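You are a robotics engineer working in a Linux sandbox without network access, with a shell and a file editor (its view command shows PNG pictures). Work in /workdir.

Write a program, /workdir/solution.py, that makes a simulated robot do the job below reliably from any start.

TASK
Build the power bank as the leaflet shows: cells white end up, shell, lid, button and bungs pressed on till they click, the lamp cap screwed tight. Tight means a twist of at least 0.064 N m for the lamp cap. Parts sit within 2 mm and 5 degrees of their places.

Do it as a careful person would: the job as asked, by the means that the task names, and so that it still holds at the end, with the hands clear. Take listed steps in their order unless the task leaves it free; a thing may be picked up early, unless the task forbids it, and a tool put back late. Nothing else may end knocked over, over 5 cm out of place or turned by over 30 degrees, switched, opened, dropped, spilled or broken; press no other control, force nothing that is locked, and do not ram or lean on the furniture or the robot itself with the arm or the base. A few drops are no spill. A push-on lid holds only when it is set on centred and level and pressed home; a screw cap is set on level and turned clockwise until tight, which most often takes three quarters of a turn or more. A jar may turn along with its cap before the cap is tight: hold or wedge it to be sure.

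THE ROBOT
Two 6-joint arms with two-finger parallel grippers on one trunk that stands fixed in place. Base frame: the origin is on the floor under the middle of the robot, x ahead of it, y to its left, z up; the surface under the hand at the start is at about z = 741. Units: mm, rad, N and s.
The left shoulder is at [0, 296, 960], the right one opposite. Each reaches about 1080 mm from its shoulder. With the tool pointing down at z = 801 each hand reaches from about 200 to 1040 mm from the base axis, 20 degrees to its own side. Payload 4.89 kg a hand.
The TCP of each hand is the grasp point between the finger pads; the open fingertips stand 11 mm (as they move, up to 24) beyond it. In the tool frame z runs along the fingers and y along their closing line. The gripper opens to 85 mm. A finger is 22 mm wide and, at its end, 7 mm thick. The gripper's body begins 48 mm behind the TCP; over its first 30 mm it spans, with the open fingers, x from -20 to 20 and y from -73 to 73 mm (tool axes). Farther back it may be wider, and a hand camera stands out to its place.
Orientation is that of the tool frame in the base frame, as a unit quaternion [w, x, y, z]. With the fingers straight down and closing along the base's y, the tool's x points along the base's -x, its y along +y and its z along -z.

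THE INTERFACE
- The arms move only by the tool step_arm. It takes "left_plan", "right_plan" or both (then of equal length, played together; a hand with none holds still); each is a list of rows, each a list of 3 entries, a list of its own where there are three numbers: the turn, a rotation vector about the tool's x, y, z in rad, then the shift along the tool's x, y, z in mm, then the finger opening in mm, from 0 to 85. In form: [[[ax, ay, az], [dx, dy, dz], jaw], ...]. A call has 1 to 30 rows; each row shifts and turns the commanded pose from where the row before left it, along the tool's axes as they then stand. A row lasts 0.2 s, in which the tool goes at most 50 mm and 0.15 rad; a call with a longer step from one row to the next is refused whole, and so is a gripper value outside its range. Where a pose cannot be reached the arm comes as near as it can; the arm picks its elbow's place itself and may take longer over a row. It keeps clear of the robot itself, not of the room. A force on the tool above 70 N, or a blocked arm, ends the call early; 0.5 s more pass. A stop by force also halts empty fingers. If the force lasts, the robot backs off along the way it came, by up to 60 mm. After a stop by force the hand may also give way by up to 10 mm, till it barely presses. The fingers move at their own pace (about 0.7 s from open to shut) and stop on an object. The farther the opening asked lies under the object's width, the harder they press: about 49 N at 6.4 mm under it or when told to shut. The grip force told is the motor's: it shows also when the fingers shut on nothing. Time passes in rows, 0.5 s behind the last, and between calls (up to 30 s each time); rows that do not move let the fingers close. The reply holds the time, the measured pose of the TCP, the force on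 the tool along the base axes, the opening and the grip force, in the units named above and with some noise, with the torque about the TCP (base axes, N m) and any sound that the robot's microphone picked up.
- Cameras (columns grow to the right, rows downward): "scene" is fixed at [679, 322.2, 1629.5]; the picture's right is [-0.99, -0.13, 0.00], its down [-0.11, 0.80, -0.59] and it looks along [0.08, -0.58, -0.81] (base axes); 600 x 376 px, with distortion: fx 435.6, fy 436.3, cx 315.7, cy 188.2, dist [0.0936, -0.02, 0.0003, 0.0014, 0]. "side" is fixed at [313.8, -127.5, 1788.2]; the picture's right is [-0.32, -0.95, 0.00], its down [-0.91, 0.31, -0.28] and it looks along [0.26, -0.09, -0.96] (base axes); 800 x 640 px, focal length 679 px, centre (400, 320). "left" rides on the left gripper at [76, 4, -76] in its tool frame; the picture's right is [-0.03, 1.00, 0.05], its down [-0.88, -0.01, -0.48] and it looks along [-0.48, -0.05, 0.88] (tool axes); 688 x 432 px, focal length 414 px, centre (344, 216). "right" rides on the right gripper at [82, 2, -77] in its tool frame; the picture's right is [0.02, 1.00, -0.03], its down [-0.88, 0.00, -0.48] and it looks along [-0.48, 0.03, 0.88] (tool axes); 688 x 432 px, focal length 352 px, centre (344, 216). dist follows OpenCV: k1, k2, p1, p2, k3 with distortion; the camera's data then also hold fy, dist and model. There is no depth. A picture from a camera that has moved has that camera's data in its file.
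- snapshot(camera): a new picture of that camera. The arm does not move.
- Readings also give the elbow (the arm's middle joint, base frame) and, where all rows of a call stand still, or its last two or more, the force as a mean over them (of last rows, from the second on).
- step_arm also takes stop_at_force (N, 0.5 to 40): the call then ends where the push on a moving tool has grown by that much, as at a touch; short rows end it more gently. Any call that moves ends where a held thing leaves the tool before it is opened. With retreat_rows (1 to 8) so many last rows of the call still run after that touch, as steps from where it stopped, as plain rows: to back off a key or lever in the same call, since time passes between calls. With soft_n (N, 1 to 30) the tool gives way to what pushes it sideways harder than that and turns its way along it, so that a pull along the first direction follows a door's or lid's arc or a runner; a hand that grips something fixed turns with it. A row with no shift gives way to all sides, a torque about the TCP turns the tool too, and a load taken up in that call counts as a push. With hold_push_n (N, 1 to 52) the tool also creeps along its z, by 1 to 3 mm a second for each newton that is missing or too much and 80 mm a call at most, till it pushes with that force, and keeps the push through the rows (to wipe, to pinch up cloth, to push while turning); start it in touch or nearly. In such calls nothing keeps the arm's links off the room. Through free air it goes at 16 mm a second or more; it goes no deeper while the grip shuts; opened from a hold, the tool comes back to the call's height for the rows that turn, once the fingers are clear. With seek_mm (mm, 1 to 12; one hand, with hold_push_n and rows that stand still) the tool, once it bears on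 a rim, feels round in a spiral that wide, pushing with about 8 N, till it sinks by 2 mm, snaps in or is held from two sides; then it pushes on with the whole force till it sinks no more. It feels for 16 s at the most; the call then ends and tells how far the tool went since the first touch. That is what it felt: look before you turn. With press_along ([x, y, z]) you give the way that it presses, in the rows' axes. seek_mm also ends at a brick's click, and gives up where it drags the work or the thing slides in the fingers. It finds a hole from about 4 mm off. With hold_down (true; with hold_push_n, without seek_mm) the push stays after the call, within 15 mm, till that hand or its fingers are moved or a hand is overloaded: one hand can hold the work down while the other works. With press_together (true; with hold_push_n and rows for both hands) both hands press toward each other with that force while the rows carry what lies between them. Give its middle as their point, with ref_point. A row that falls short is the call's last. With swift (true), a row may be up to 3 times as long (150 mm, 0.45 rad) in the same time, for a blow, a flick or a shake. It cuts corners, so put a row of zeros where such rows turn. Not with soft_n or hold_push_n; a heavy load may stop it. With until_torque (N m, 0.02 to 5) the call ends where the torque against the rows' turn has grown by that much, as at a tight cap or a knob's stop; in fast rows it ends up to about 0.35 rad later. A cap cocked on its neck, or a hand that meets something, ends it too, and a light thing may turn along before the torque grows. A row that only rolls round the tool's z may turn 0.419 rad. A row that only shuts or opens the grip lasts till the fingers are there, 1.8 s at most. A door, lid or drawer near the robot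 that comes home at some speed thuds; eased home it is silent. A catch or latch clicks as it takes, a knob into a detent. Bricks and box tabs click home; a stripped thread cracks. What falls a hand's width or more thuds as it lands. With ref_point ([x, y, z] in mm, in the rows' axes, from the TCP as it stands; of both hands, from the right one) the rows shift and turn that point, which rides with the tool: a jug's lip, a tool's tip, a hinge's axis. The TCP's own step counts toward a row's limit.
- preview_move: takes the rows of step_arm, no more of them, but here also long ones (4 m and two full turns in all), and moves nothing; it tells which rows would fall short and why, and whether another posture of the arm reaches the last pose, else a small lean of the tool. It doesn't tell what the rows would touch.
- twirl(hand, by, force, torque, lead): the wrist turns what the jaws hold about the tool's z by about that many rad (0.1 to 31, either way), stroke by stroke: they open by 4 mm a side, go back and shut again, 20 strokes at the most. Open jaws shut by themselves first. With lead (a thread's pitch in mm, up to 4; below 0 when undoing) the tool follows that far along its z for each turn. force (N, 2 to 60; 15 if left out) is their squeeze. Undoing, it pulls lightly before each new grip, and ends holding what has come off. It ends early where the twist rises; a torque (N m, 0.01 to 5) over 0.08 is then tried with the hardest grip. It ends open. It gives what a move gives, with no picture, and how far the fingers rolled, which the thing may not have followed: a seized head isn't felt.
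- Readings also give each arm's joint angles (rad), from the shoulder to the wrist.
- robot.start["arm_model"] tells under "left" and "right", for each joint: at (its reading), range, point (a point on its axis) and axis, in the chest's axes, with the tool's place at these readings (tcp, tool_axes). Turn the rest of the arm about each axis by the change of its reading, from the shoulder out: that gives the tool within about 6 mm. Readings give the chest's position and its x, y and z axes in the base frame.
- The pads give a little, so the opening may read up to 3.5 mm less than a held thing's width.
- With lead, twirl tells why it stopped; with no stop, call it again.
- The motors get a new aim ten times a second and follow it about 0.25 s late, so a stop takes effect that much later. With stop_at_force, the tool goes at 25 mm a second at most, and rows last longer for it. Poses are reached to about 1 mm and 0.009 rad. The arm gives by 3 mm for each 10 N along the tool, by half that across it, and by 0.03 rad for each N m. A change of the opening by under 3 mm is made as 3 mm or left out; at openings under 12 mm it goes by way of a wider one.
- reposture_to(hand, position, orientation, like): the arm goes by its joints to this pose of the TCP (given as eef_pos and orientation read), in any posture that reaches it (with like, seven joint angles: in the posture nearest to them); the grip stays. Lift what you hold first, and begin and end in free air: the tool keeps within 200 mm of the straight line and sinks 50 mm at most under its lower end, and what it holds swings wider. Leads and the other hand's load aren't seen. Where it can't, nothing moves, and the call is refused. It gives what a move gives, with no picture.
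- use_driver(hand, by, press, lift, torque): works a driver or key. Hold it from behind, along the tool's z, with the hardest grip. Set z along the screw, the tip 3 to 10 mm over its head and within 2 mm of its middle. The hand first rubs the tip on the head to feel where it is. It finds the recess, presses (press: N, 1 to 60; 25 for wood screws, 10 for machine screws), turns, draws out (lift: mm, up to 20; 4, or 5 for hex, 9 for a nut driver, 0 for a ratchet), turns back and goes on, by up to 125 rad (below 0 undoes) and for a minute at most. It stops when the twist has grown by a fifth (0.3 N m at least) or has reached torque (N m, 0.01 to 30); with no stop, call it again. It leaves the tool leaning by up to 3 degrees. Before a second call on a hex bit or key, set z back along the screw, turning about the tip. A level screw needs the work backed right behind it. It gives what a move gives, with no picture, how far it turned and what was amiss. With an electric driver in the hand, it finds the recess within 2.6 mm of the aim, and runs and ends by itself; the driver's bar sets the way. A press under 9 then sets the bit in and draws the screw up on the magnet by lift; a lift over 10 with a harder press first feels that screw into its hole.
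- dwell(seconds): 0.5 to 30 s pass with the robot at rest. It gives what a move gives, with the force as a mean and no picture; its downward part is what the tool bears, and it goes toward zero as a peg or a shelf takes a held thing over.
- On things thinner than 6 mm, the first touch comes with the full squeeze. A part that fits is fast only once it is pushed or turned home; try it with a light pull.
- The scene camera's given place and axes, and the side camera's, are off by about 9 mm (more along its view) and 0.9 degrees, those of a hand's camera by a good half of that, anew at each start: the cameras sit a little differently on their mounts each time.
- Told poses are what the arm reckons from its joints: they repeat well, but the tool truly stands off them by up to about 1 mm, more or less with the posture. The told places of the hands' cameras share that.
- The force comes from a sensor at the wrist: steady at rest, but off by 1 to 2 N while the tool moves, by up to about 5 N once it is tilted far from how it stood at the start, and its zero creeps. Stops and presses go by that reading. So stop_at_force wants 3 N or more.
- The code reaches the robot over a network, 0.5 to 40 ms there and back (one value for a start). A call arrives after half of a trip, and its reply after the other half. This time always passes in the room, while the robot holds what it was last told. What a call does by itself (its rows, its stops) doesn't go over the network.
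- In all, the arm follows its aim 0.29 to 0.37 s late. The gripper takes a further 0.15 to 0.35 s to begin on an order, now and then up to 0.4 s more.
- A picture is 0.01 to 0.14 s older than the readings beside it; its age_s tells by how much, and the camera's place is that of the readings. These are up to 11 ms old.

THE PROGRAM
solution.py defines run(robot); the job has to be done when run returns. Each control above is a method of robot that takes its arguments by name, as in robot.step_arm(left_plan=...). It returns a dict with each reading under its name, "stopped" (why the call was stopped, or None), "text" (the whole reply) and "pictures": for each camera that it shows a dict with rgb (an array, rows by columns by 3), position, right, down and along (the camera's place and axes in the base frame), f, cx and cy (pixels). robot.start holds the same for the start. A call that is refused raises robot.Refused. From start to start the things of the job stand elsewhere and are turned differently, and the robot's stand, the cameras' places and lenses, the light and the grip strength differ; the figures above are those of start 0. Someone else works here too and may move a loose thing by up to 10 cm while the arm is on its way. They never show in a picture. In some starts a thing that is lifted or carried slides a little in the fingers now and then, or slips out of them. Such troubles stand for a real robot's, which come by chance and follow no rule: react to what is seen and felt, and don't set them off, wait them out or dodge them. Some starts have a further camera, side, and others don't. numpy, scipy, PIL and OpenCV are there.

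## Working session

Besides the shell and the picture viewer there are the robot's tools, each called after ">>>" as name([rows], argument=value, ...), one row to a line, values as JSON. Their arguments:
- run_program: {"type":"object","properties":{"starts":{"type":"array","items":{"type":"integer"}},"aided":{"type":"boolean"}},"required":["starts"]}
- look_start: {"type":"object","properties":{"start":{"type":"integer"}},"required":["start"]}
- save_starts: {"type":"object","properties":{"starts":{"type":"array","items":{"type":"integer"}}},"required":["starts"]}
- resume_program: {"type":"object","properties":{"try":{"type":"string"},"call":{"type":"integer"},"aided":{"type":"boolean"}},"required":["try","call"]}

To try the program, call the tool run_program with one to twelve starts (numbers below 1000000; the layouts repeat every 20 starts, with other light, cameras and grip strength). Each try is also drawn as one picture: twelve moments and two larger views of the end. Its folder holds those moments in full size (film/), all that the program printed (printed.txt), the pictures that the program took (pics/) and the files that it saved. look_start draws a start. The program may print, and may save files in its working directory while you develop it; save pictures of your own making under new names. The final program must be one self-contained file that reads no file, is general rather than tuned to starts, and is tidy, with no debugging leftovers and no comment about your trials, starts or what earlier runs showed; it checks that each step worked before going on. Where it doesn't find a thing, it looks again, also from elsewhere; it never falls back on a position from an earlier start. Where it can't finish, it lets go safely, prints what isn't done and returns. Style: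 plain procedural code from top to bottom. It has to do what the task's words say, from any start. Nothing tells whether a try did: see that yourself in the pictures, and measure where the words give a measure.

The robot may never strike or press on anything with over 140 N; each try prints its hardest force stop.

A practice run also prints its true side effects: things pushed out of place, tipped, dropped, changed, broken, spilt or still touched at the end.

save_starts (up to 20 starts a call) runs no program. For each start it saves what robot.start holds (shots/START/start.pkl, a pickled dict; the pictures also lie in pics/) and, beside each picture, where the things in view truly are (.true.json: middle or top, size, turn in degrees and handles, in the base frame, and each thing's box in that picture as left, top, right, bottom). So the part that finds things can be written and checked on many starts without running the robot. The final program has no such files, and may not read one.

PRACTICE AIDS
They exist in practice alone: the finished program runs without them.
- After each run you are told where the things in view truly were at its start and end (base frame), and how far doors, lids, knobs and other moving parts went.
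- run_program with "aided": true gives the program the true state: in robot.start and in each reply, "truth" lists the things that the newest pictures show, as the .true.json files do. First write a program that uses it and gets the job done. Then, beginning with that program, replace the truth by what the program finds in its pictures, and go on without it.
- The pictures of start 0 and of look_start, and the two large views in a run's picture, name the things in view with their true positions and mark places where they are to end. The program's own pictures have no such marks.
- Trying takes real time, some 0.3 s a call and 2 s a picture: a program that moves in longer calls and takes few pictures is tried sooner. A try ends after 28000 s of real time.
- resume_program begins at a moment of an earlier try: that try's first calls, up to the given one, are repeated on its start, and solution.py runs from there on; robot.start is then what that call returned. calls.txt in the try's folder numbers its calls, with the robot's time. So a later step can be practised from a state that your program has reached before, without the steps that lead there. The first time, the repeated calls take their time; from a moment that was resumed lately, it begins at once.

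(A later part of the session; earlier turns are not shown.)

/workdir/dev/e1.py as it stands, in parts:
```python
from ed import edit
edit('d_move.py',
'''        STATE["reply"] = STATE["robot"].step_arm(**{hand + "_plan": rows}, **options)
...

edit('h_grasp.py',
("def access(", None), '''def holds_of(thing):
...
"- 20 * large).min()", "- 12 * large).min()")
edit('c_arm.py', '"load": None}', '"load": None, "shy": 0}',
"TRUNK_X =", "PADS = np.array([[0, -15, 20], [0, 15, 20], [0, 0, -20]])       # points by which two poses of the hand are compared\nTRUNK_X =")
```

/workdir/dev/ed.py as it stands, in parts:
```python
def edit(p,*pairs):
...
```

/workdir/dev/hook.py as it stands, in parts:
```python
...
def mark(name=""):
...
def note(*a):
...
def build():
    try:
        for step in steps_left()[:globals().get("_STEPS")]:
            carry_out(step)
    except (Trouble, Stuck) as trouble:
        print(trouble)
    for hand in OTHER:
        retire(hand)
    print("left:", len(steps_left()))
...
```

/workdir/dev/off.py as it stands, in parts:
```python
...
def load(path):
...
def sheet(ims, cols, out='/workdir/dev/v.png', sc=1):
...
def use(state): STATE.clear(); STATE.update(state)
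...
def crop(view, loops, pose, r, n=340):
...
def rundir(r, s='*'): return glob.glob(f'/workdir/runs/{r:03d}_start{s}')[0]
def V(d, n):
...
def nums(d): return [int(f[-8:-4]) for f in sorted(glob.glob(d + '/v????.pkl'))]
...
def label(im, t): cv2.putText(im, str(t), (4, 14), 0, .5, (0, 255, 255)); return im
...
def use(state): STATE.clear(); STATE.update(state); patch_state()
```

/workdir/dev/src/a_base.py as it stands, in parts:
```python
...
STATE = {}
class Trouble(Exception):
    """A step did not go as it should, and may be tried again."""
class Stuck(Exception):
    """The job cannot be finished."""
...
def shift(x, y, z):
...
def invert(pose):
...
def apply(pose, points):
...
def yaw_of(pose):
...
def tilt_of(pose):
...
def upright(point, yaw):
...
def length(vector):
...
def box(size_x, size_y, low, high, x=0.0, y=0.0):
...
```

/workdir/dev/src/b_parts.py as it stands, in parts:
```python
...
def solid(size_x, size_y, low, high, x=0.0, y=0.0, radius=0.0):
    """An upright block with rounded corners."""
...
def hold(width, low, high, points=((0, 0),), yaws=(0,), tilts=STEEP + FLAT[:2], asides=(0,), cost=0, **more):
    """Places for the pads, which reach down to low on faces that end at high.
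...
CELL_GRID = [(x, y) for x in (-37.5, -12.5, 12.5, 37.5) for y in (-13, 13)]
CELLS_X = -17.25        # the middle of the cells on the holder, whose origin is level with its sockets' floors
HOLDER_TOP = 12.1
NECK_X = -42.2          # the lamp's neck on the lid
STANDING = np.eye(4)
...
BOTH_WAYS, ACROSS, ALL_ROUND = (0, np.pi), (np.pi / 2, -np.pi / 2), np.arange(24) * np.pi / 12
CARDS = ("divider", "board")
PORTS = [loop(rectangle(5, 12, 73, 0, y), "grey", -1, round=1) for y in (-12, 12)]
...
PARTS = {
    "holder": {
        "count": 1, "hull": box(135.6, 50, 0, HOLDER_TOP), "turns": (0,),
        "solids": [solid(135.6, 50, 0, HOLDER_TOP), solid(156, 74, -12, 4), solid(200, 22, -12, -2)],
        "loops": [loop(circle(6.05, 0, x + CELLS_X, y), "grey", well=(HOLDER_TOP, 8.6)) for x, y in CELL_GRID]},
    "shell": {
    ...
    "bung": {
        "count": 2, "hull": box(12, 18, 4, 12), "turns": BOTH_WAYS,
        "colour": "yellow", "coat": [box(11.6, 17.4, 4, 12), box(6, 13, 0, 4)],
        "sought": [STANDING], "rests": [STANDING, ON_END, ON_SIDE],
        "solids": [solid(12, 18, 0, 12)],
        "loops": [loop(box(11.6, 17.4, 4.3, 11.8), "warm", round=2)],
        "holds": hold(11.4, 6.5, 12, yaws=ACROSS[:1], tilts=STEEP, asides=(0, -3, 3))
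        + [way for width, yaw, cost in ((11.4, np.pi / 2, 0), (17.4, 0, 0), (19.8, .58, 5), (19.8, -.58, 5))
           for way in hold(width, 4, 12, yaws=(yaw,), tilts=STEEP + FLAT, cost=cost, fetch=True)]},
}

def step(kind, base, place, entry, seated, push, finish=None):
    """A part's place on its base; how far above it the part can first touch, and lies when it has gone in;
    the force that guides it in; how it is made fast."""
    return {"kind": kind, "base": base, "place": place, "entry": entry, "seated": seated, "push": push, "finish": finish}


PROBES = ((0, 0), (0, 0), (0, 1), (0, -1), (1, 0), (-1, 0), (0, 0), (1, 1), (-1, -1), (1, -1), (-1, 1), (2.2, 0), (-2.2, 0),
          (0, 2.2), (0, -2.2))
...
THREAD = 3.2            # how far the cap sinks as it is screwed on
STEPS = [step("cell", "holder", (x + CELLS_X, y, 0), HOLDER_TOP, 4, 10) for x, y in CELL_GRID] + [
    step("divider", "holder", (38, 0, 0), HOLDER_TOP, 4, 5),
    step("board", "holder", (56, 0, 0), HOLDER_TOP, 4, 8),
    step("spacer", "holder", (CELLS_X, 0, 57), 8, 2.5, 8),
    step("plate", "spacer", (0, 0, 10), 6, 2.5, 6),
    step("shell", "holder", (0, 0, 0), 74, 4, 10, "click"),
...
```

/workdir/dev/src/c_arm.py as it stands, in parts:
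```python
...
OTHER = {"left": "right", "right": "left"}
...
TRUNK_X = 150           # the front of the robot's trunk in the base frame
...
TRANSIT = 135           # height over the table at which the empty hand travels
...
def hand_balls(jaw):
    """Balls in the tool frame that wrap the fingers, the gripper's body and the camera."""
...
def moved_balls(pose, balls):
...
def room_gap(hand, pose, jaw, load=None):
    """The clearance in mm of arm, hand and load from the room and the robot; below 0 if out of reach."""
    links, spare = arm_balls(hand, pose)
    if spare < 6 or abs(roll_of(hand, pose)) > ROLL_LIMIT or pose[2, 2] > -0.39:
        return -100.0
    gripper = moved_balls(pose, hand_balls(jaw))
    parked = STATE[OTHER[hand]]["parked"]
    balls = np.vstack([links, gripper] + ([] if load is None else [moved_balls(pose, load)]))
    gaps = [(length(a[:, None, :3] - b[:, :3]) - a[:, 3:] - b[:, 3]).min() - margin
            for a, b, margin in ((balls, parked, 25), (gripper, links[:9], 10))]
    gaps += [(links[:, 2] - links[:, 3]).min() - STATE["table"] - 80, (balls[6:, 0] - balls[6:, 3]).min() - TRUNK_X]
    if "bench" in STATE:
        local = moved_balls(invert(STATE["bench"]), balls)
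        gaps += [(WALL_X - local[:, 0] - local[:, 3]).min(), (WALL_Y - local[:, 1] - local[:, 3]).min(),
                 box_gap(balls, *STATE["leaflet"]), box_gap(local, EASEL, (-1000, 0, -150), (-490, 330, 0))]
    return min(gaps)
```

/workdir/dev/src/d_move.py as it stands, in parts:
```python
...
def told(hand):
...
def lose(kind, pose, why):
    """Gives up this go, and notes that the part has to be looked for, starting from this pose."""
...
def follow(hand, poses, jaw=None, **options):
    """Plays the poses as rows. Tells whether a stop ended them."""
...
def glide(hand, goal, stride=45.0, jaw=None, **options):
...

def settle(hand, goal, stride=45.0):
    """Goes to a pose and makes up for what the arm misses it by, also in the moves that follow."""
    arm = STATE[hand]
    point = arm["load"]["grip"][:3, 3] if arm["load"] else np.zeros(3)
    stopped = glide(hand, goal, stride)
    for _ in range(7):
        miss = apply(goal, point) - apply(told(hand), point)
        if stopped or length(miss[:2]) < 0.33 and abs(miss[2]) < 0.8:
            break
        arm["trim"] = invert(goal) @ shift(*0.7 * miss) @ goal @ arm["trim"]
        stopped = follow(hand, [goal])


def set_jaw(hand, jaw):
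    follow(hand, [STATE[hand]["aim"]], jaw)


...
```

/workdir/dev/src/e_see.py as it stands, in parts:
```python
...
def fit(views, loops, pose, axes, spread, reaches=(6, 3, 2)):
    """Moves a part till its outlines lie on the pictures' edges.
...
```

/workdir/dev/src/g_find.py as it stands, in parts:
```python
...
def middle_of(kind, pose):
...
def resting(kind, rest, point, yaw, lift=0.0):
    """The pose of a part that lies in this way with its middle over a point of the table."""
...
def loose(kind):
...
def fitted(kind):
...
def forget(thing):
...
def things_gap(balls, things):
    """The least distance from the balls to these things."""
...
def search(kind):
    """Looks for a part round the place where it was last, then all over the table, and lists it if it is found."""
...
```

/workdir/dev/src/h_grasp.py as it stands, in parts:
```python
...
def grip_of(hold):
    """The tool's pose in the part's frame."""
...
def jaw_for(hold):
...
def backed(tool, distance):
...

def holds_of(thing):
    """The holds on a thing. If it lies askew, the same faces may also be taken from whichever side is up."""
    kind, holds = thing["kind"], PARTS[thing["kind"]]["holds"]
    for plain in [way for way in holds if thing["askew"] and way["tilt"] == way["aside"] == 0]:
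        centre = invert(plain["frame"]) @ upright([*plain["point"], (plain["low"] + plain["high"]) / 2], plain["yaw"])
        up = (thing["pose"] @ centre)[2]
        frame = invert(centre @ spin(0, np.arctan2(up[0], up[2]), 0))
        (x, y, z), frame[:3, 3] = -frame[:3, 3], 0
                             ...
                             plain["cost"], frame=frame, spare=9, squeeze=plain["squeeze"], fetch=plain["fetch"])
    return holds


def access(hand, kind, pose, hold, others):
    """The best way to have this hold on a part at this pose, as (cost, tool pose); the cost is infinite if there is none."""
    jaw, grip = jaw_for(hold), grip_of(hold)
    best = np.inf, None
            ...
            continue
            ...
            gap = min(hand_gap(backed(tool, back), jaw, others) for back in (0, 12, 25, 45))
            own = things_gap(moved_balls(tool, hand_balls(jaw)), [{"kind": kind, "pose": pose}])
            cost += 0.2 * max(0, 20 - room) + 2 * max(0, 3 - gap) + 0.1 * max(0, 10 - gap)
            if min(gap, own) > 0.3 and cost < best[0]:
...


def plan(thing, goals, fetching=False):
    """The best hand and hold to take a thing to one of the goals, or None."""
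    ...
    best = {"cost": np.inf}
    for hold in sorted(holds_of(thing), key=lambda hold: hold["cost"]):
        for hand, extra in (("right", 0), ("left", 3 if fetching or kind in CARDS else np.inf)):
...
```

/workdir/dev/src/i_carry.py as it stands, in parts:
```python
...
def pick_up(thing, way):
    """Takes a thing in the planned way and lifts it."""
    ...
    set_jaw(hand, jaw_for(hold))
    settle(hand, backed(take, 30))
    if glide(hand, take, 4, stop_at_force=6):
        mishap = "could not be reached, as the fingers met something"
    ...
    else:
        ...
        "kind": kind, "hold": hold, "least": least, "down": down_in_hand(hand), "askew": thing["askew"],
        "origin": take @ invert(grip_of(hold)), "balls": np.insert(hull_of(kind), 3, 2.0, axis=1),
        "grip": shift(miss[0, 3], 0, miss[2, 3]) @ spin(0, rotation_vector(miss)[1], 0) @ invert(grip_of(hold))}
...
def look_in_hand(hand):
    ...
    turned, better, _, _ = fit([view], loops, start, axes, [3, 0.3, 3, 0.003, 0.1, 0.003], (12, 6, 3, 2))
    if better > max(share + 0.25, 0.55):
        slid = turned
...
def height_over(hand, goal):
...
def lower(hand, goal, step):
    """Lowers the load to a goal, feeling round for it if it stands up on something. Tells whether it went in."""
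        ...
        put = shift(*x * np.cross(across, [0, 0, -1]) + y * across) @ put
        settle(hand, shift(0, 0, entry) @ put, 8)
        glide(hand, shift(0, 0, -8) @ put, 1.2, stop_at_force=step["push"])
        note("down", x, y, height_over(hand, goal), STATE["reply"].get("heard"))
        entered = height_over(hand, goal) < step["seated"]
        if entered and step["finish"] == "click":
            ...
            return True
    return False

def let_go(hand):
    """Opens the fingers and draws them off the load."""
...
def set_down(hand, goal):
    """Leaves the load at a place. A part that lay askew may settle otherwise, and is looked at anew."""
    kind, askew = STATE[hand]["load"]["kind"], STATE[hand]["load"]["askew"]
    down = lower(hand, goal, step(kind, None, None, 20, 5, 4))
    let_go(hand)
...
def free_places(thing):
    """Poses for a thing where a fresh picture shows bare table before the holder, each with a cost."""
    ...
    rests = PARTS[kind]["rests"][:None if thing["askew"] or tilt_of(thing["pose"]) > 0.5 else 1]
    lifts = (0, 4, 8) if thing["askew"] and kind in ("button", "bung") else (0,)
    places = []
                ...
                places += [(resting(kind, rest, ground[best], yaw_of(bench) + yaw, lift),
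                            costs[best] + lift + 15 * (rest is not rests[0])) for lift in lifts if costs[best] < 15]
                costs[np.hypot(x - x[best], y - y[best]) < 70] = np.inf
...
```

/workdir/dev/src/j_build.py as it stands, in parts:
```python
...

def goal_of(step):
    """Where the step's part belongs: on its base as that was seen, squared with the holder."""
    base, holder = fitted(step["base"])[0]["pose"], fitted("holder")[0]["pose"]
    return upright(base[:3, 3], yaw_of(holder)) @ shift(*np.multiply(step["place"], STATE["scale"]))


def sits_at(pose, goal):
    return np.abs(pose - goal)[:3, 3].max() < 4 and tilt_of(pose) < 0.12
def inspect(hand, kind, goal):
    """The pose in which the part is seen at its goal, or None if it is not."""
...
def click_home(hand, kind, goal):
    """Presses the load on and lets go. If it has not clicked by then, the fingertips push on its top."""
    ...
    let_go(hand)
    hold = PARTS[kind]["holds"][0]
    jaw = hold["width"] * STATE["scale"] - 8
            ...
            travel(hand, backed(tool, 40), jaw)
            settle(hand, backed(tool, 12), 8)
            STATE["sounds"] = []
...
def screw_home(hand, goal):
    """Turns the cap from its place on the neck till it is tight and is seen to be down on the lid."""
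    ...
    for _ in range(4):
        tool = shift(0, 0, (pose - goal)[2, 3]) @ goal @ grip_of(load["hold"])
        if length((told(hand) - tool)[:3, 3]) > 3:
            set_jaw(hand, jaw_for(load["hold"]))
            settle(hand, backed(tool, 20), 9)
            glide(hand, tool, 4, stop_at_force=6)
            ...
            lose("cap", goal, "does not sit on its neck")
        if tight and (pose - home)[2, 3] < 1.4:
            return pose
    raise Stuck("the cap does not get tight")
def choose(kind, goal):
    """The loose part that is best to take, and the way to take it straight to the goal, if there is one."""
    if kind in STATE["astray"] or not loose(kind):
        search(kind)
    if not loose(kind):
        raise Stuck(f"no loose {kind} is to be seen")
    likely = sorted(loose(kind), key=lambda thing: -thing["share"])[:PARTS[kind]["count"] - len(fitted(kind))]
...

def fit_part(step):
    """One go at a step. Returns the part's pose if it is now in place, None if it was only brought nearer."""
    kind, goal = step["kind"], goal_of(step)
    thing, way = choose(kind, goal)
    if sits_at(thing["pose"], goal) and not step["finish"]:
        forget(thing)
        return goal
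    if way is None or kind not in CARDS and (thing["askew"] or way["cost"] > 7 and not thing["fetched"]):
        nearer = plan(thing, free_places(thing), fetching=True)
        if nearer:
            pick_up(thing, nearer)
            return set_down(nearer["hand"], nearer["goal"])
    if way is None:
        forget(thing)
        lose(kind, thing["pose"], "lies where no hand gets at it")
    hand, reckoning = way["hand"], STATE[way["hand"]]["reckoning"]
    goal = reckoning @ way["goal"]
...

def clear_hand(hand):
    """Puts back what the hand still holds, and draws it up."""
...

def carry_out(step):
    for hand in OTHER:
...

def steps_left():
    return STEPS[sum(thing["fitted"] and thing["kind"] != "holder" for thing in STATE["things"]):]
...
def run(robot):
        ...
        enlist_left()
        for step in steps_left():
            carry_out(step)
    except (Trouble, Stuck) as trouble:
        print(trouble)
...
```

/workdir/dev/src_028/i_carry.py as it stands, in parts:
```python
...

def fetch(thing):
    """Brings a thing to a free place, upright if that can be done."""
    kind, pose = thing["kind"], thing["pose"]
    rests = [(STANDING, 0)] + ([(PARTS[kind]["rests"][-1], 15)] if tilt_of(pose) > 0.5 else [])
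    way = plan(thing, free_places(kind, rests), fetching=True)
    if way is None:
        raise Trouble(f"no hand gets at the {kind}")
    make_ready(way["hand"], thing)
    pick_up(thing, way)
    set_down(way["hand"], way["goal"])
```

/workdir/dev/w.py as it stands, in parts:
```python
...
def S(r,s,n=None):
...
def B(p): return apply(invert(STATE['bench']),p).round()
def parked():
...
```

View /workdir/runs/029_start88/film.png

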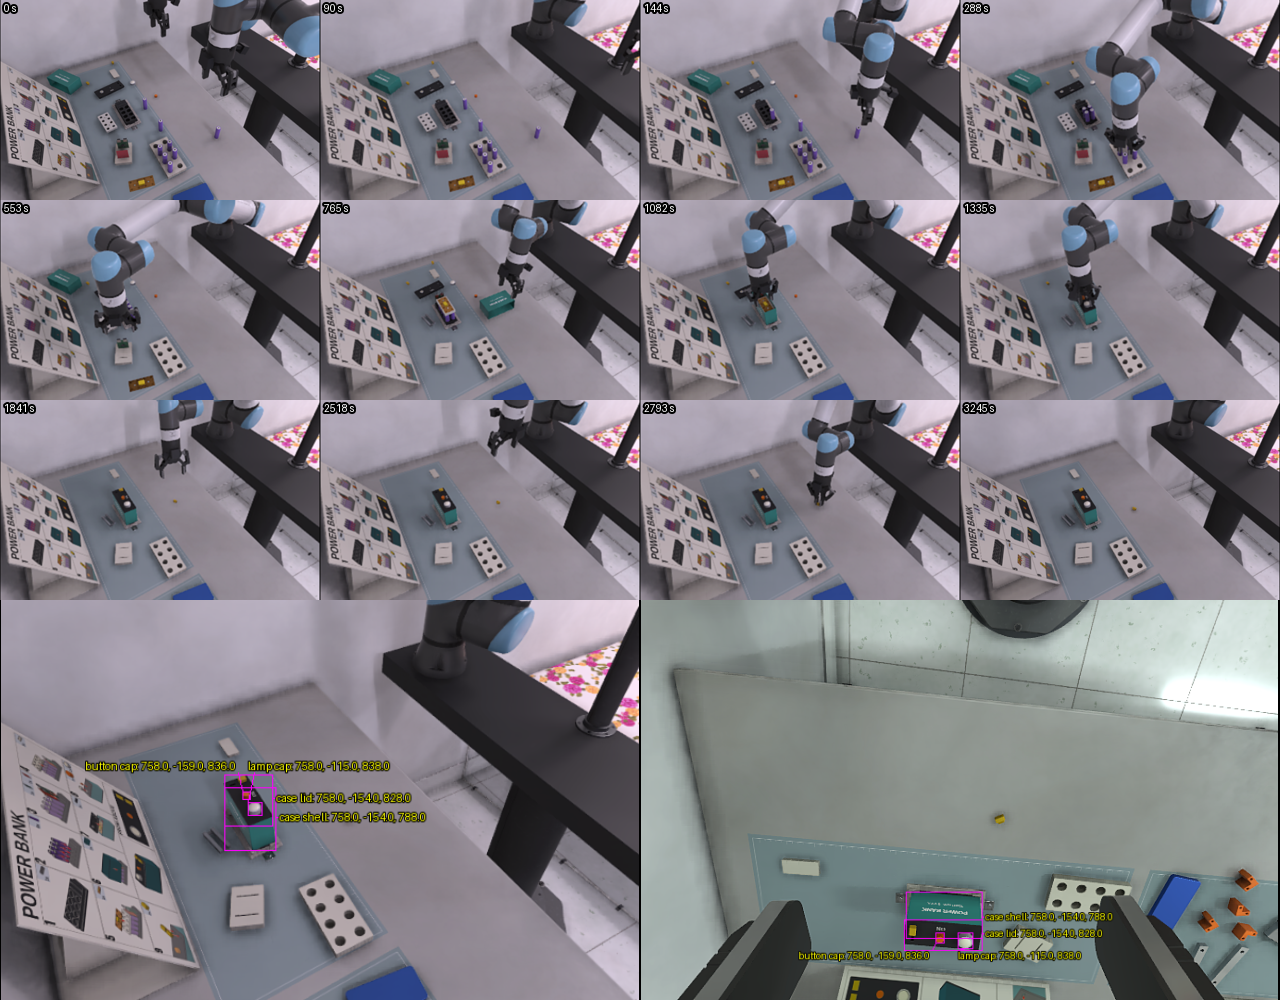

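```bash
cd /workdir/dev; awk '($1>=372&&$1<=412)||($1>=456&&$1<=545)||($1>=826&&$1<=890)' ../runs/029_start88/notes.txt | grep -v -E "sight|free" | cut -c1-110; awk '($1>=468&&$1<=471)||($1>=503&&$1<=505)' ../runs/029_start88/log.txt | cut -c1-200; python3 - <<'E'
exec(open('/workdir/dev/w.py').read())
d=rundir(29,88); print([n for n in nums(d) if 370<n<412 or 456<n<480 or 820<n<890])
E
```

```text
372 plate right 0.5 0 cost 5.79 share 1.0 [-0.7 -0.6 -0.3  0.   0.  -0.1] z -0.39
383 last look 0.0
385 TROUBLE the plate is no longer between the fingers None None
401 examined plate 0.82 0.89 [-267.6  121.3    1.1] 1.15
405 plate right 0.5 0 cost 6.03 share 1.0 [-0.7 -0.2 -0.5  0.   0.  -0.1] z -0.5
460 shell right 0.9 5 cost 8.46 share 0.86 [-0.6 -0.6 -1.7 -0.   0.3  0. ] z 25.16
472 TROUBLE the shell could not be reached, as the fingers met something None None
488 examined shell 0.81 0.61 [ -38.4 -210.    26.1] 90.97
494 shell right 0.9 5 cost 9.02 share 0.9 [ 0.6  0.5 -1.2  1.1 -0.8 -0.7] z 25.68
506 TROUBLE the shell could not be reached, as the fingers met something None None
522 examined shell 0.8 0.63 [ -35.9 -209.9   26. ] 90.44
528 shell right -0.9 0 cost 10.57 share 0.9 [ 1.8  2.5 -1.1  1.6 -0.6 -0.3] z 23.49
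539 grip 0.13 [0.3, 1.0, 2.4]
542 in hand 1.0 1.0 [ 0.1  0.1 -1.6 -0. ] 
826 bung right 0 0 cost 17.57 share 1.0 [ 0.6  0.5 -0.2  0.9 -3.5  3.2] z 5.38
837 grip -0.31 [-1.1, -0.5, 1.2]
840 in hand 0.76 0.91 [-0.   0.   0.7 -0. ] 
845 down 0 0 0.1 None
863 examined bung 0.9 0.76 [ -83.9 -194.     6. ] 88.78
869 bung right 0 0 cost 18.6 share 1.0 [ 0.3  0.3  0.1  0.  -0.3  5.6] z 5.63
880 grip -0.31 [-1.1, -0.2, 1.4]
883 in hand 0.36 0.91 [ 3.2  0.  -5.6  6.9] SLID
886 down 0 0 5.99 None
889 in hand 0.91 0.91 [ 0.1 -0.  -0.1  0. ] 
468 step_ r  790.9 [483.3, -19.8, 803.7] F [2.0, 5.5, 20.9] M [-0.31, -0.19, 0.15] o 18.7 2.4 
469 step_ r  791.9 [483.8, -20.1, 803.4] F [2.7, 5.0, 22.9] M [-0.37, -0.21, 0.16] o 18.7 1.9 
470 step_ r {'stop_at_force': 6} 792.9 [485.1, -21.2, 802.2] F [0.0, -0.4, 1.8] M [0.16, 0.05, 0.01] o 18.3 0.1 stopped in row 3 (right hand): the force on the tool changed by as much as was asked; th
471 step_ r  793.9 [485.2, -20.8, 802.7] F [0.0, -0.3, 1.9] M [0.13, 0.05, 0.01] o 18.3 0.0 
503 step_ r  884.6 [609.6, -21.4, 803.9] F [-1.2, 3.8, 13.3] M [-0.11, 0.15, -0.03] o 17.9 0.1 
504 step_ r {'stop_at_force': 6} 885.8 [609.3, -21.1, 802.0] F [0.2, 0.4, 2.0] M [0.08, 0.07, 0.01] o 17.6 0.0 stopped in row 3 (right hand): the force on the tool changed by as much as was asked; the
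505 step_ r  886.7 [609.8, -20.2, 802.5] F [0.0, 0.2, 2.3] M [0.12, 0.05, 0.02] o 17.6 0.1 
[372, 383, 388, 390, 392, 394, 396, 399, 401, 403, 405, 458, 460, 475, 477, 479, 822, 824, 826, 840, 850, 852, 854, 857, 859, 861, 863, 865, 867, 869, 883, 889]
```

```bash
cd /workdir/dev; python3 - <<'E'
exec(open('/workdir/dev/w.py').read())
d=rundir(29,88); ims=[]
v=V(d,383); ims.append(label(crop(v,PARTS['plate']['loops'],loose('plate')[0]['pose'],215,400),383))
for n in (460,494):
    v=V(d,n); ims.append(label(crop(v,PARTS['shell']['loops'],loose('shell')[0]['pose'],230,400),n))
    print(n,[t for t in v['truth'] if 'shell' in t['name']], middle_of('shell',loose('shell')[0]['pose']), STATE['table'],STATE['scale'])
v=V(d,869); ims.append(label(crop(v,PARTS['bung']['loops'],loose('bung')[0]['pose'],50,400),869))
for n in (840,883):
    v=V(d,n); v['told']=STATE['right']['mount']; ims.append(label(crop(v,PARTS['bung']['loops'],STATE['right']['load']['grip'],60,400),n))
sheet(ims,3)
E
awk '($1>=459&&$1<=467)' ../runs/029_start88/log.txt | cut -c1-200; grep -n "last look" ../runs/029_start88/notes.txt | sed -n 11,14p
```

```text
460 [{'name': 'case shell', 'centre': [549.0, -77.0, 765.0], 'size': [132.0, 52.0, 75.0], 'yaw': -179.0, 'tilt': 90, 'foot_top_z': [739.0, 790.0]}] [548.98 -76.75 765.34] 739.5719604168545 0.9371254177066144
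494 [{'name': 'case shell', 'centre': [548.0, -81.0, 765.0], 'size': [132.0, 52.0, 75.0], 'yaw': -179.0, 'tilt': 90, 'foot_top_z': [739.0, 790.0]}] [546.96 -80.93 765.08] 739.5719604168545 0.9371254177066144
459 step_ r  782.4 [482.0, -0.1, 826.1] F [0.2, -0.1, 2.3] M [0.16, 0.07, 0.01] o 85.0 0.0 
461 step_ r  784.4 [481.9, -0.0, 826.2] F [0.1, -0.1, 2.1] M [0.15, 0.06, 0.02] o 18.3 0.1 
462 step_ r  785.3 [482.8, -19.3, 804.2] F [0.0, 1.9, 6.2] M [0.01, 0.05, 0.01] o 18.3 0.1 
463 step_ r  786.2 [483.3, -19.6, 803.8] F [0.4, 3.9, 11.6] M [-0.08, -0.03, 0.06] o 18.3 0.8 
464 step_ r  787.1 [483.6, -19.6, 803.9] F [0.3, 4.3, 11.9] M [-0.1, -0.06, 0.09] o 18.3 0.5 
465 step_ r  788.1 [483.1, -19.7, 803.9] F [0.9, 4.5, 14.5] M [-0.15, -0.07, 0.08] o 18.3 0.5 
466 step_ r  789.1 [484.3, -20.1, 803.5] F [1.7, 4.6, 16.7] M [-0.19, -0.1, 0.13] o 18.7 1.8 
467 step_ r  790.0 [483.2, -19.7, 803.8] F [2.0, 5.2, 19.2] M [-0.27, -0.13, 0.11] o 18.7 1.9 
72:351 last look 0.54
78:383 last look 0.0
83:416 last look 0.93
90:441 last look 0.65
```

View /workdir/dev/v.png

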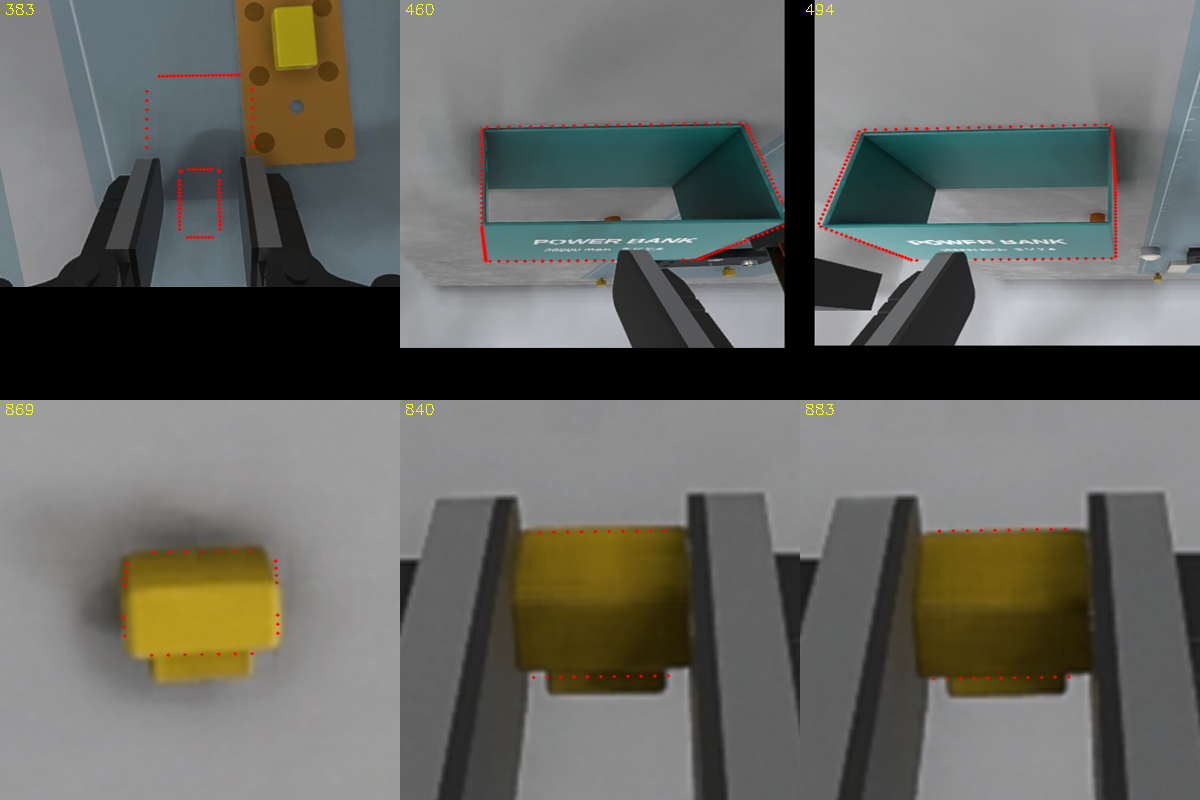

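```bash
cd /workdir/dev; cat > st4.py <<'E'
exec(open('/workdir/dev/w.py').read())
import collections
R=collections.defaultdict(list)
for d in sorted(sum([glob.glob(f'/workdir/runs/{int(a):03d}_*') for a in sys.argv[1:]],[])):
    ns=nums(d); Z={}
    for l in open(d+'/notes.txt'):
        w=l.split()
        if len(w)>3 and w[2]=='right' and w[1] in('cap','button','bung') and 'cost' in l and float(w[-1])<3 and len(Z.get(w[1],[]))<2:
            n=int(w[0]); vs=[V(d,m) for m in (n-2,n) if m in ns]; k=w[1]
            th=min(loose(k),key=lambda t:length((t['pose']-STATE['right']['aim'])[:2,3])); p=th['pose'].copy(); p[2,3]=STATE['table']
            ax=upright(middle_of(k,p),yaw_of(p)); o=[]
            for sz in (0,.04):
                q,sh,size,_=fit(vs,PARTS[k]['loops'],p,ax,[6,6,.3,0,0,.15*(k=='bung'),sz],(10,5,3,2)); o+=[q[2,3]-STATE['table'],100*(size/STATE['scale']-1),apply(invert(STATE['right']['aim']),q[:3,3])[0]]
            o[5]-=o[2]; Z.setdefault(k,[]).append(o); R[k].append([o[0],o[3],o[4],o[5]])
for k,v in R.items(): print(k,len(v),np.mean(v,0),np.std(v,0))
E
python3 st4.py 28 29
```

```text
button 13 [-0.11 -0.19  0.71 -0.02] [0.38 0.37 0.59 0.02]
cap 14 [-0.13 -0.09 -0.14  0.01] [0.2  0.2  0.31 0.01]
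bung 22 [ 0.71  0.72 -0.12  0.01] [0.39 0.4  0.64 0.06]
```

```bash
cd /workdir/dev; python3 - <<'E'
from ed import edit
edit('b_parts.py',
'"hull": box(12, 18, 4, 12)','"hull": box(12, 18, 4.8, 12.8)',
'[box(11.6, 17.4, 4, 12), box(6, 13, 0, 4)]','[box(11.6, 17.4, 4.8, 12.8), box(5.5, 12, 0, 4.8)]',
'[solid(12, 18, 0, 12)]','[solid(11.6, 17.4, 0, 12.8, radius=1.5)]',
'box(11.6, 17.4, 4.3, 11.8)','box(11.6, 17.4, 5.1, 12.6)',
'hold(11.4, 6.5, 12,','hold(11.4, 6.5, 12.8,',
'hold(width, 4, 12,','hold(width, 4, 12.8,',
('def step(kind','PROBES ='),'''def stage(kind, place, entry, seated, push, finish=None):
    """A part's place on the holder; how far above it the part can first touch, and lies when it has gone in;
    the force that guides it in; how it is made fast."""
    return {"kind": kind, "place": place, "entry": entry, "seated": seated, "push": push, "finish": finish}


''',
('STEPS = [',None),'''STEPS = [stage("cell", (x + CELLS_X, y, 0), HOLDER_TOP, 4, 10) for x, y in CELL_GRID] + [
    stage("divider", (38, 0, 0), HOLDER_TOP, 4, 5),
    stage("board", (56, 0, 0), HOLDER_TOP, 4, 8),
    stage("spacer", (CELLS_X, 0, 57), 8, 2.5, 8),
    stage("plate", (CELLS_X, 0, 67), 6, 2.5, 6),
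    stage("shell", (0, 0, 0), 74, 4, 10, "click"),
    stage("lid", (0.2, 0, 74), 6, 3.5, 8, "click"),
    stage("button", (4.7, 0, 86), 4.5, 2.8, 4, "click"),
    stage("cap", (NECK_X + 0.3, 0, 89.5), 1.5, 1, 3, "screw"),
    stage("bung", (56, -12, 81.7), 5, 7, 4, "click"),
    stage("bung", (56, 12, 81.7), 5, 7, 4, "click")]


''')
edit('i_carry.py','step(kind, None, None, 20, 5, 4)','stage(kind, None, 20, 5, 4)',
('        entered = height_over','    return False'),'''        if STATE["sounds"] or height_over(hand, goal) < step["seated"]:
            return True
''',
'''    if better > max(share + 0.25, 0.55):''','''    if better > max(share + 0.25, 0.55) and kind not in SMALL:''',
'kind in ("button", "bung") else','kind in SMALL else',
'''    settle(hand, backed(take, 30))
    if glide(hand, take, 4, stop_at_force=6):''','''    if settle(hand, backed(take, 30)) or glide(hand, take, 4, stop_at_force=6):''',
'settle(hand, shift(0, 0, entry) @ put, 8)','settle(hand, shift(0, 0, entry) @ put)')
edit('b_parts.py','CARDS = ("divider", "board")','CARDS, SMALL = ("divider", "board"), ("button", "cap", "bung")')
edit('j_build.py',('def goal_of','def sits_at'),'',
'kind, goal = step["kind"], goal_of(step)','kind, goal = step["kind"], fitted("holder")[0]["pose"] @ shift(*np.multiply(step["place"], STATE["scale"]))',
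'backed(tool, 12), 8)','backed(tool, 12))','backed(tool, 20), 9)','backed(tool, 20))',
('    if sits_at(thing["pose"], goal) and','    if way is None or'),'''    if sits_at(thing["pose"], goal) and not step["finish"]:
        forget(thing)
        return goal
''',
('    hand, reckoning = way','def clear_hand'),'''    hand, goal = way["hand"], STATE[way["hand"]]["reckoning"] @ way["goal"]
    pick_up(thing, way)
    if not lower(hand, goal, step):
        raise Trouble(f"the {kind} does not go in")
    if step["finish"] == "screw":
        screw_home(hand, goal)
    elif step["finish"] == "click":
        click_home(hand, kind, goal)
        inspect(hand, kind, goal)  #DEV
    else:
        let_go(hand)
        if inspect(hand, kind, goal) is None:
            lose(kind, goal, "is not seen in its place")
    return way["goal"]


''',
'''        if tight and (pose - home)[2, 3] < 1.4:
            return pose''','''        if tight and (pose - home)[2, 3] < 1.4:
            return''')
edit('d_move.py',('def settle','def set_jaw'),'''def settle(hand, goal):
    """Goes gently to a pose and makes up for what the arm misses it by, also in the moves that follow.
    Tells whether it touched something."""
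    arm = STATE[hand]
    point = arm["load"]["grip"][:3, 3] if arm["load"] else np.zeros(3)
    stopped = glide(hand, goal, 5, stop_at_force=8)
    for _ in range(7):
        miss = apply(goal, point) - apply(told(hand), point)
        if stopped or length(miss[:2]) < 0.33 and abs(miss[2]) < 0.8:
            break
        arm["trim"] = invert(goal) @ shift(*0.7 * miss) @ goal @ arm["trim"]
        stopped = follow(hand, [goal])
    return stopped


''')
edit('c_arm.py','''    gaps += [(links[:, 2] - links[:, 3]).min() - STATE["table"] - 80, (balls[6:, 0] - balls[6:, 3]).min() - TRUNK_X]
''','''    height = (links[:, 2] - links[:, 3]).min() - STATE["table"]
    gaps += [height - 40, (balls[6:, 0] - balls[6:, 3]).min() - TRUNK_X]
    if height < TRANSIT:
        gaps.append(things_gap(links, STATE["things"]) - 5)
''')
edit('h_grasp.py','''            own = things_gap(moved_balls(tool, hand_balls(jaw)), [{"kind": kind, "pose": pose}])
''','''            sweep = np.vstack([moved_balls(backed(tool, back), hand_balls(jaw)) for back in range(0, 16, 3)])
            own = things_gap(sweep, [{"kind": kind, "pose": pose}])
''','''cost += 0.2 * max(0, 20 - room) + 2 * max(0, 3 - gap) + 0.1 * max(0, 10 - gap)''','''cost += 0.2 * max(0, 20 - room) + 2 * max(0, 3 - min(gap, own)) + 0.1 * max(0, 10 - gap)''')
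E
cat p4.py; cat > p5.py <<'E'
exec(open('/workdir/dev/w.py').read())
def try_plan(r,s,n,kind):
    d=rundir(r,s); v=V(d,n); parked()
    globals()['look_at']=lambda *a,**k: v; globals()['take_turn']=lambda h:None
    th=loose(kind)[-1]; t=time.time(); g=free_places(th); w=plan(th,g,True)
    print(kind,round(time.time()-t,1),w and (w['hand'],round(w['cost'],1),{k:w['hold'][k] for k in('width','tilt','aside','low')},np.degrees(tilt_of(w['goal'])).round(),(w['goal'][2,3]-STATE['table']).round(1)))
if __name__=='__main__':
    try_plan(29,88,865,'bung'); try_plan(29,88,456,'shell'); try_plan(29,88,431,'shell')
E
python3 p5.py
```

```text
__name__='x'; exec(open('p3.py').read())
rng=np.random.default_rng(1); n=0; bad=[]
while n<150:
    s=rng.integers(20,40); prep(s); STATE['scale']=rng.uniform(.92,1.085)
    STATE['things']=[t for t in STATE['things'] if t['kind'] in ('holder','lid','cap','button','bung')]+[{'kind':'shell','pose':STATE['things'][0]['pose'],'fitted':True}]
    xy=[rng.uniform(190,340),rng.uniform(75,250),0]; up=rng.random()<.2
    t={'kind':'shell','pose':resting('shell',STANDING if up else ON_SIDE,apply(STATE['bench'],xy),rng.uniform(0,6.3)),'fitted':False}
    b=np.column_stack([hull_of('shell',t['pose']),np.full(8,10)])
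    if box_gap(b,*STATE['leaflet'])<0 or things_gap(b,STATE['things'])<0 or apply(invert(STATE['bench']),b[:,:3])[:,0].max()>415 or length((t['pose'][:3,3]-STATE['right']['base'])[:2])>1030: continue
    n+=1; w=ways(t)
    if not w: P=invert(STATE['bench'])@t['pose']; bad.append(1); print(s,'%.2f'%STATE['scale'],np.round(xy[:2]),'up' if up else '',round(np.degrees(yaw_of(P))%180),round(length((middle_of('shell',t['pose'])-STATE['right']['base'])[:2])),end=' | ')
print(len(bad),n)
free 432 [0.19 0.2  0.2  0.21]
bung 18.5 ('right', np.float64(15.2), {'width': 17.4, 'tilt': -0.57, 'aside': -3, 'low': np.float64(-4.395474740699261)}, np.float64(0.0), np.float64(4.0))
free 96 [-0.    0.03  0.08  0.08]
shell 6.1 ('left', np.float64(9.3), {'width': 2, 'tilt': -0.7, 'aside': 0, 'low': 58}, np.float64(0.0), np.float64(0.0))
free 96 [-0.    0.03  0.04  0.1 ]
shell 1.7 ('right', np.float64(17.0), {'width': 80, 'tilt': -0.2, 'aside': 0, 'low': 5}, np.float64(90.0), np.float64(25.8))
```

```bash
cd /workdir/dev; python3 - <<'E'
from ed import edit
edit('h_grasp.py','2 * max(0, 3 - min(gap, own)) + 0.1 * max(0, 10 - gap)','2 * max(0, 3 - gap, 2 - own) + 0.1 * max(0, 10 - gap)',
'''    return holds

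''','''    return [{**way, "grip": grip_of(way)} for way in holds]

''','''def holds_of(thing):
    """The holds on a thing. If it lies askew, the same faces may also be taken from whichever side is up."""
    kind, holds = thing["kind"], PARTS[thing["kind"]]["holds"]
    for plain in [way for way in holds if thing["askew"] and''','''def holds_of(kind, pose, askew=False):
    """The holds on a part. If it lies askew, the same faces may also be taken from whichever side is up."""
    holds = PARTS[kind]["holds"]
    for plain in [way for way in holds if askew and''','(thing["pose"] @ centre)[2]','(pose @ centre)[2]',
'jaw_for(hold), grip_of(hold)','jaw_for(hold), hold["grip"]','holds_of(thing), key','holds_of(kind, thing["pose"], thing["askew"]), key','invert(grip_of(hold))','invert(hold["grip"])')
s=open('src/i_carry.py').read().replace('grip_of(hold)','hold["grip"]').replace('15 * (rest is','25 * (rest is'); open('src/i_carry.py','w').write(s)
edit('j_build.py','PARTS[kind]["holds"][0]','holds_of(kind, goal)[0]','grip_of(load["hold"])','load["hold"]["grip"]')
E
python3 p5.py; cat p3.py
```

```text
free 432 [0.19 0.2  0.2  0.21]
bung 8.8 ('right', np.float64(15.2), {'width': 17.4, 'tilt': -0.57, 'aside': -3, 'low': np.float64(-4.395474740699261)}, np.float64(0.0), np.float64(4.0))
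free 96 [-0.    0.03  0.08  0.08]
shell 1.4 ('left', np.float64(9.3), {'width': 2, 'tilt': -0.7, 'aside': 0, 'low': 58}, np.float64(0.0), np.float64(0.0))
free 96 [-0.    0.03  0.04  0.1 ]
shell 0.7 ('right', np.float64(27.0), {'width': 80, 'tilt': -0.2, 'aside': 0, 'low': 5}, np.float64(90.0), np.float64(25.8))
exec(open('off.py').read())
S=pickle.load(open('things.pkl','rb'))
def prep(s):
    use(S[s]); STATE['things']=list(STATE['things'])
    for h in OTHER:
        STATE[h]['aim']=rolled_pose(h,np.array([370,450 if h=='left' else -170,1230.]),np.array([0,0,-1.]),0); note_parked(h)
def ways(t):
    others=[o for o in STATE['things'] if o is not t]; out={}
    for hold in PARTS[t['kind']]['holds']:
        for h in OTHER:
            key=(h[0],hold['width'],round(hold['high']-hold['low']))
            if key not in out and access(h,t['kind'],t['pose'],hold,others)[1] is not None: out[key]=1
    return list(out)
if __name__=='__main__':
  for s in range(20,40):
    prep(s); T=[t for t in TRUTH[s-20] if t['name']=='case shell'][0]
    STATE['things']=[t for t in STATE['things'] if t['kind'] in ('holder','lid','cap','button','bung')]+[{'kind':'shell','pose':STATE['things'][0]['pose'],'fitted':True}]
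    t={'kind':'shell','pose':resting('shell',ON_SIDE if T.get('tilt') else STANDING,T['centre'],np.radians(T['yaw'])),'fitted':False}
    t0=time.time(); print(s-20,'%.2f'%STATE['scale'],apply(invert(STATE['bench']),T['centre'])[:2].round(),' '.join('%s%d/%d'%w for w in ways(t)),'%.1fs'%(time.time()-t0))
```

```bash
cd /workdir/dev; sed -i "s/for hold in PARTS\[t\['kind'\]\]\['holds'\]:/for hold in holds_of(t['kind'],t['pose']):/" p3.py; python3 p4.py; cat > p6.py <<'E'
exec(open('/workdir/dev/w.py').read())
S(28,93); parked()
th=loose('bung')[0]; g=[(resting('bung',STANDING,apply(STATE['bench'],[-80,-200,0]),y),0) for y in ALL_ROUND[::2]]
w=plan(th,g,True); print(B(th['pose'][:3,3]),w and (w['cost'],w['hold']['width'],w['hold']['tilt']))
for y in (-75,-65,-55,55,65,75):
    o=''
    for x in (-50,0,50):
        for yaw in np.arange(0,3.1,.4):
            th['pose']=resting('bung',STANDING,apply(STATE['bench'],[x,y,0]),yaw_of(STATE['bench'])+yaw); w=plan(th,g,True); o+=' %2d'%w['cost'] if w else ' --'
        o+=' |'
    print(y,o)
T=pickle.load(open('things.pkl','rb'))
P=[]
for s in range(20,40):
    use(T[s]); P+=[(t['kind'],*B(t['pose'][:3,3])[:2].astype(int).tolist()) for t in STATE['things'] if t['kind'] in SMALL+('cell',) and abs(B(t['pose'][:3,3])[0])<130 and abs(B(t['pose'][:3,3])[1])<85]
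print(P)
E
python3 p6.py
```

```text
22 1.05 [309. 208.]  52 938 | 38 1.07 [190. 103.]  63 738 | 25 1.04 [238. 196.]  37 972 | 32 0.95 [336. 235.] up 70 954 | 25 0.92 [293. 226.]  32 1003 | 5 150
[24. 64.  0.] None
-75   0  0  2  1  0  0  1  0 |  0  0  2  1  0  1  2  0 |  0  0  2  1  1  1  2  0 |
-65   1  1  4  2  2  2  2  1 |  1  1  4  2  2  2  4  1 |  1  1  4  2  1  2  4  1 |
-55   2 20 -- 23  3 13 23  7 |  2 20 -- 23  3 13 22  7 |  2 20 -- 22  3 13 22  7 |
55   6 -- -- --  6 -- -- -- | -- -- -- -- -- -- -- -- | -- -- -- -- -- -- -- -- |
65  21  5  8 10 11  5 10 11 | 21 -- -- -- -- 21 12 -- | -- -- -- -- -- 22 -- -- |
75   4  4  5  7  4  4  5  8 |  4  4  5  4  4  4  6  4 | 12  1  6  1  7  1  6  1 |
[('cell', -120, -14), ('bung', 114, -1), ('cell', -110, -63), ('bung', 32, -84), ('cell', 78, -80), ('bung', 35, 72), ('bung', -67, -66), ('cell', -1, 64), ('cell', -115, 82), ('button', 112, -38), ('cell', -83, -77), ('button', 24, -69), ('button', 9, -76), ('cap', 106, 30), ('button', 73, -58), ('bung', 25, 63), ('bung', 127, -44), ('button', 102, -63), ('bung', 6, -77), ('cap', -28, -71), ('bung', 34, -80)]
```

```bash
cd /workdir/dev; python3 - <<'E'
from ed import edit
edit('j_build.py',
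'def sits_at','''def goal_of(step):
    return fitted("holder")[0]["pose"] @ shift(*np.multiply(step["place"], STATE["scale"]))


def sits_at''',
'''    if kind in STATE["astray"] or not loose(kind):
        search''','''    if not loose(kind):
        search''',
('def fit_part','    if way is None:\n        forget'),'''def fit_part(step):
    """One go at a step. Tells whether the part is now in place, not just brought nearer."""
    kind, goal = step["kind"], goal_of(step)
    thing, way = choose(kind, goal)
    if sits_at(thing["pose"], goal) and not step["finish"]:
        thing["fitted"] = True
        return True
    awkward = way is None or kind not in CARDS and (thing["askew"] or way["cost"] > 7 and not thing["fetched"])
    if awkward and fetch(thing):
        return False
''',
'''    return way["goal"]
''','''    STATE["things"].append({"kind": kind, "pose": way["goal"], "fitted": True})
    return True


def make_room():
    """Moves a part that the growing power bank would hem in. Tells whether there is none left."""
    things = STATE["things"]
    case = [{"kind": step["kind"], "pose": goal_of(step)} for step in STEPS if step["finish"]]
    for thing in [thing for kind in SMALL + ("spacer", "plate", "lid") for thing in loose(kind)]:
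        if things_gap(np.array([[*thing["pose"][:3, 3], 70]]), case) < 0:
            STATE["things"] = things + case
            way = plan(thing, [(thing["pose"], 0)], fetching=True)
            STATE["things"] = things
            if (way is None or way["cost"] > 12) and not thing["fetched"] and fetch(thing):
                return False
    return True
''',
('def carry_out','def steps_left'),'''def persist(action, *arguments):
    """Has go after go at something, tidying up in between. Tells whether it got done."""
    for hand in OTHER:
        STATE[hand]["shy"] = 0
    for attempt in range(12):
        try:
            for hand in OTHER if attempt else []:
                clear_hand(hand)
            mark()
            for kind in list(STATE["astray"]):
                search(kind)
            if action(*arguments):
                return True
        except Trouble as trouble:
            print(trouble)
            note("TROUBLE", trouble, STATE["reply"]["stopped"], STATE["reply"].get("heard"))
    return False


''',
'''        for step in steps_left():
            carry_out(step)
''','''        persist(make_room)
        for step in STEPS:
            if not persist(fit_part, step):
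                raise Stuck(f"the {step['kind']} could not be fitted")
''')
s=open('src/i_carry.py').read()+'''def fetch(thing):
    """Brings a thing to a free place, upright if that can be done. Tells whether a hand got at it."""
    way = plan(thing, free_places(thing), fetching=True)
    if way:
        pick_up(thing, way)
        set_down(way["hand"], way["goal"])
    return way is not None


'''
open('src/i_carry.py','w').write(s)
s=open('hook.py').read().replace('            carry_out(step)','            if not persist(fit_part, step): break'); open('hook.py','w').write(s)
E
./build.sh hook.py
cat > rep.sh <<'E'
#!/bin/bash
# rep.sh RUN : troubles per start
for d in /workdir/runs/$(printf %03d $1)_*; do echo "== ${d##*start} $(tail -1 $d/printed.txt)"; grep -E "TROUBLE|SLID|examined|pop|missing \['|^[0-9]+ left" $d/notes.txt | cut -c1-${2:-110}; done
E
chmod +x rep.sh; grep -h -E "^[0-9]+ left" ../runs/029_*/notes.txt; python3 st2.py 29
```

```text
41 left [-0.5  0.5 -0.5  0.   0.   0. ] 0.04
41 left [ 0.6 -0.1  0.3  0.   0.  -0.1] -0.18
41 left [-0.5 -0.2 -0.8  0.   0.  -0.1] 0.17
41 left [ 0.7 -0.1  1.   0.   0.  -0.3] 0.19
15.0 107 mean [782.    14.35  -0.72  -0.69  -0.05  -0.12   0.  ] sd [55.34  1.11  2.04  2.32  0.3   0.2   0.  ]
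22.0 11 mean [737.26  21.62  -0.87   0.14  -0.15  -0.08   0.  ] sd [76.46  0.52  1.08  0.96  0.25  0.12  0.  ]
28.0 5 mean [745.69  27.84   0.57   0.91  -0.63  -0.18   0.  ] sd [79.41  0.83  1.13  0.59  0.26  0.07  0.  ]
34.0 4 mean [734.66  33.38   3.53   0.61  -0.37   0.33   0.  ] sd [85.62  0.78  2.26  1.02  0.2   0.14  0.  ]
40.0 1 mean [785.38  38.5    7.65   0.17  -0.22  -0.02   1.  ] sd [0. 0. 0. 0. 0. 0. 0.]
575 15 0.01 0.022 -0.001
650 5 0.004 0.016 -0.003
725 19 -0.004 0.032 -0.009
800 89 -0.0 0.026 -0.002
```

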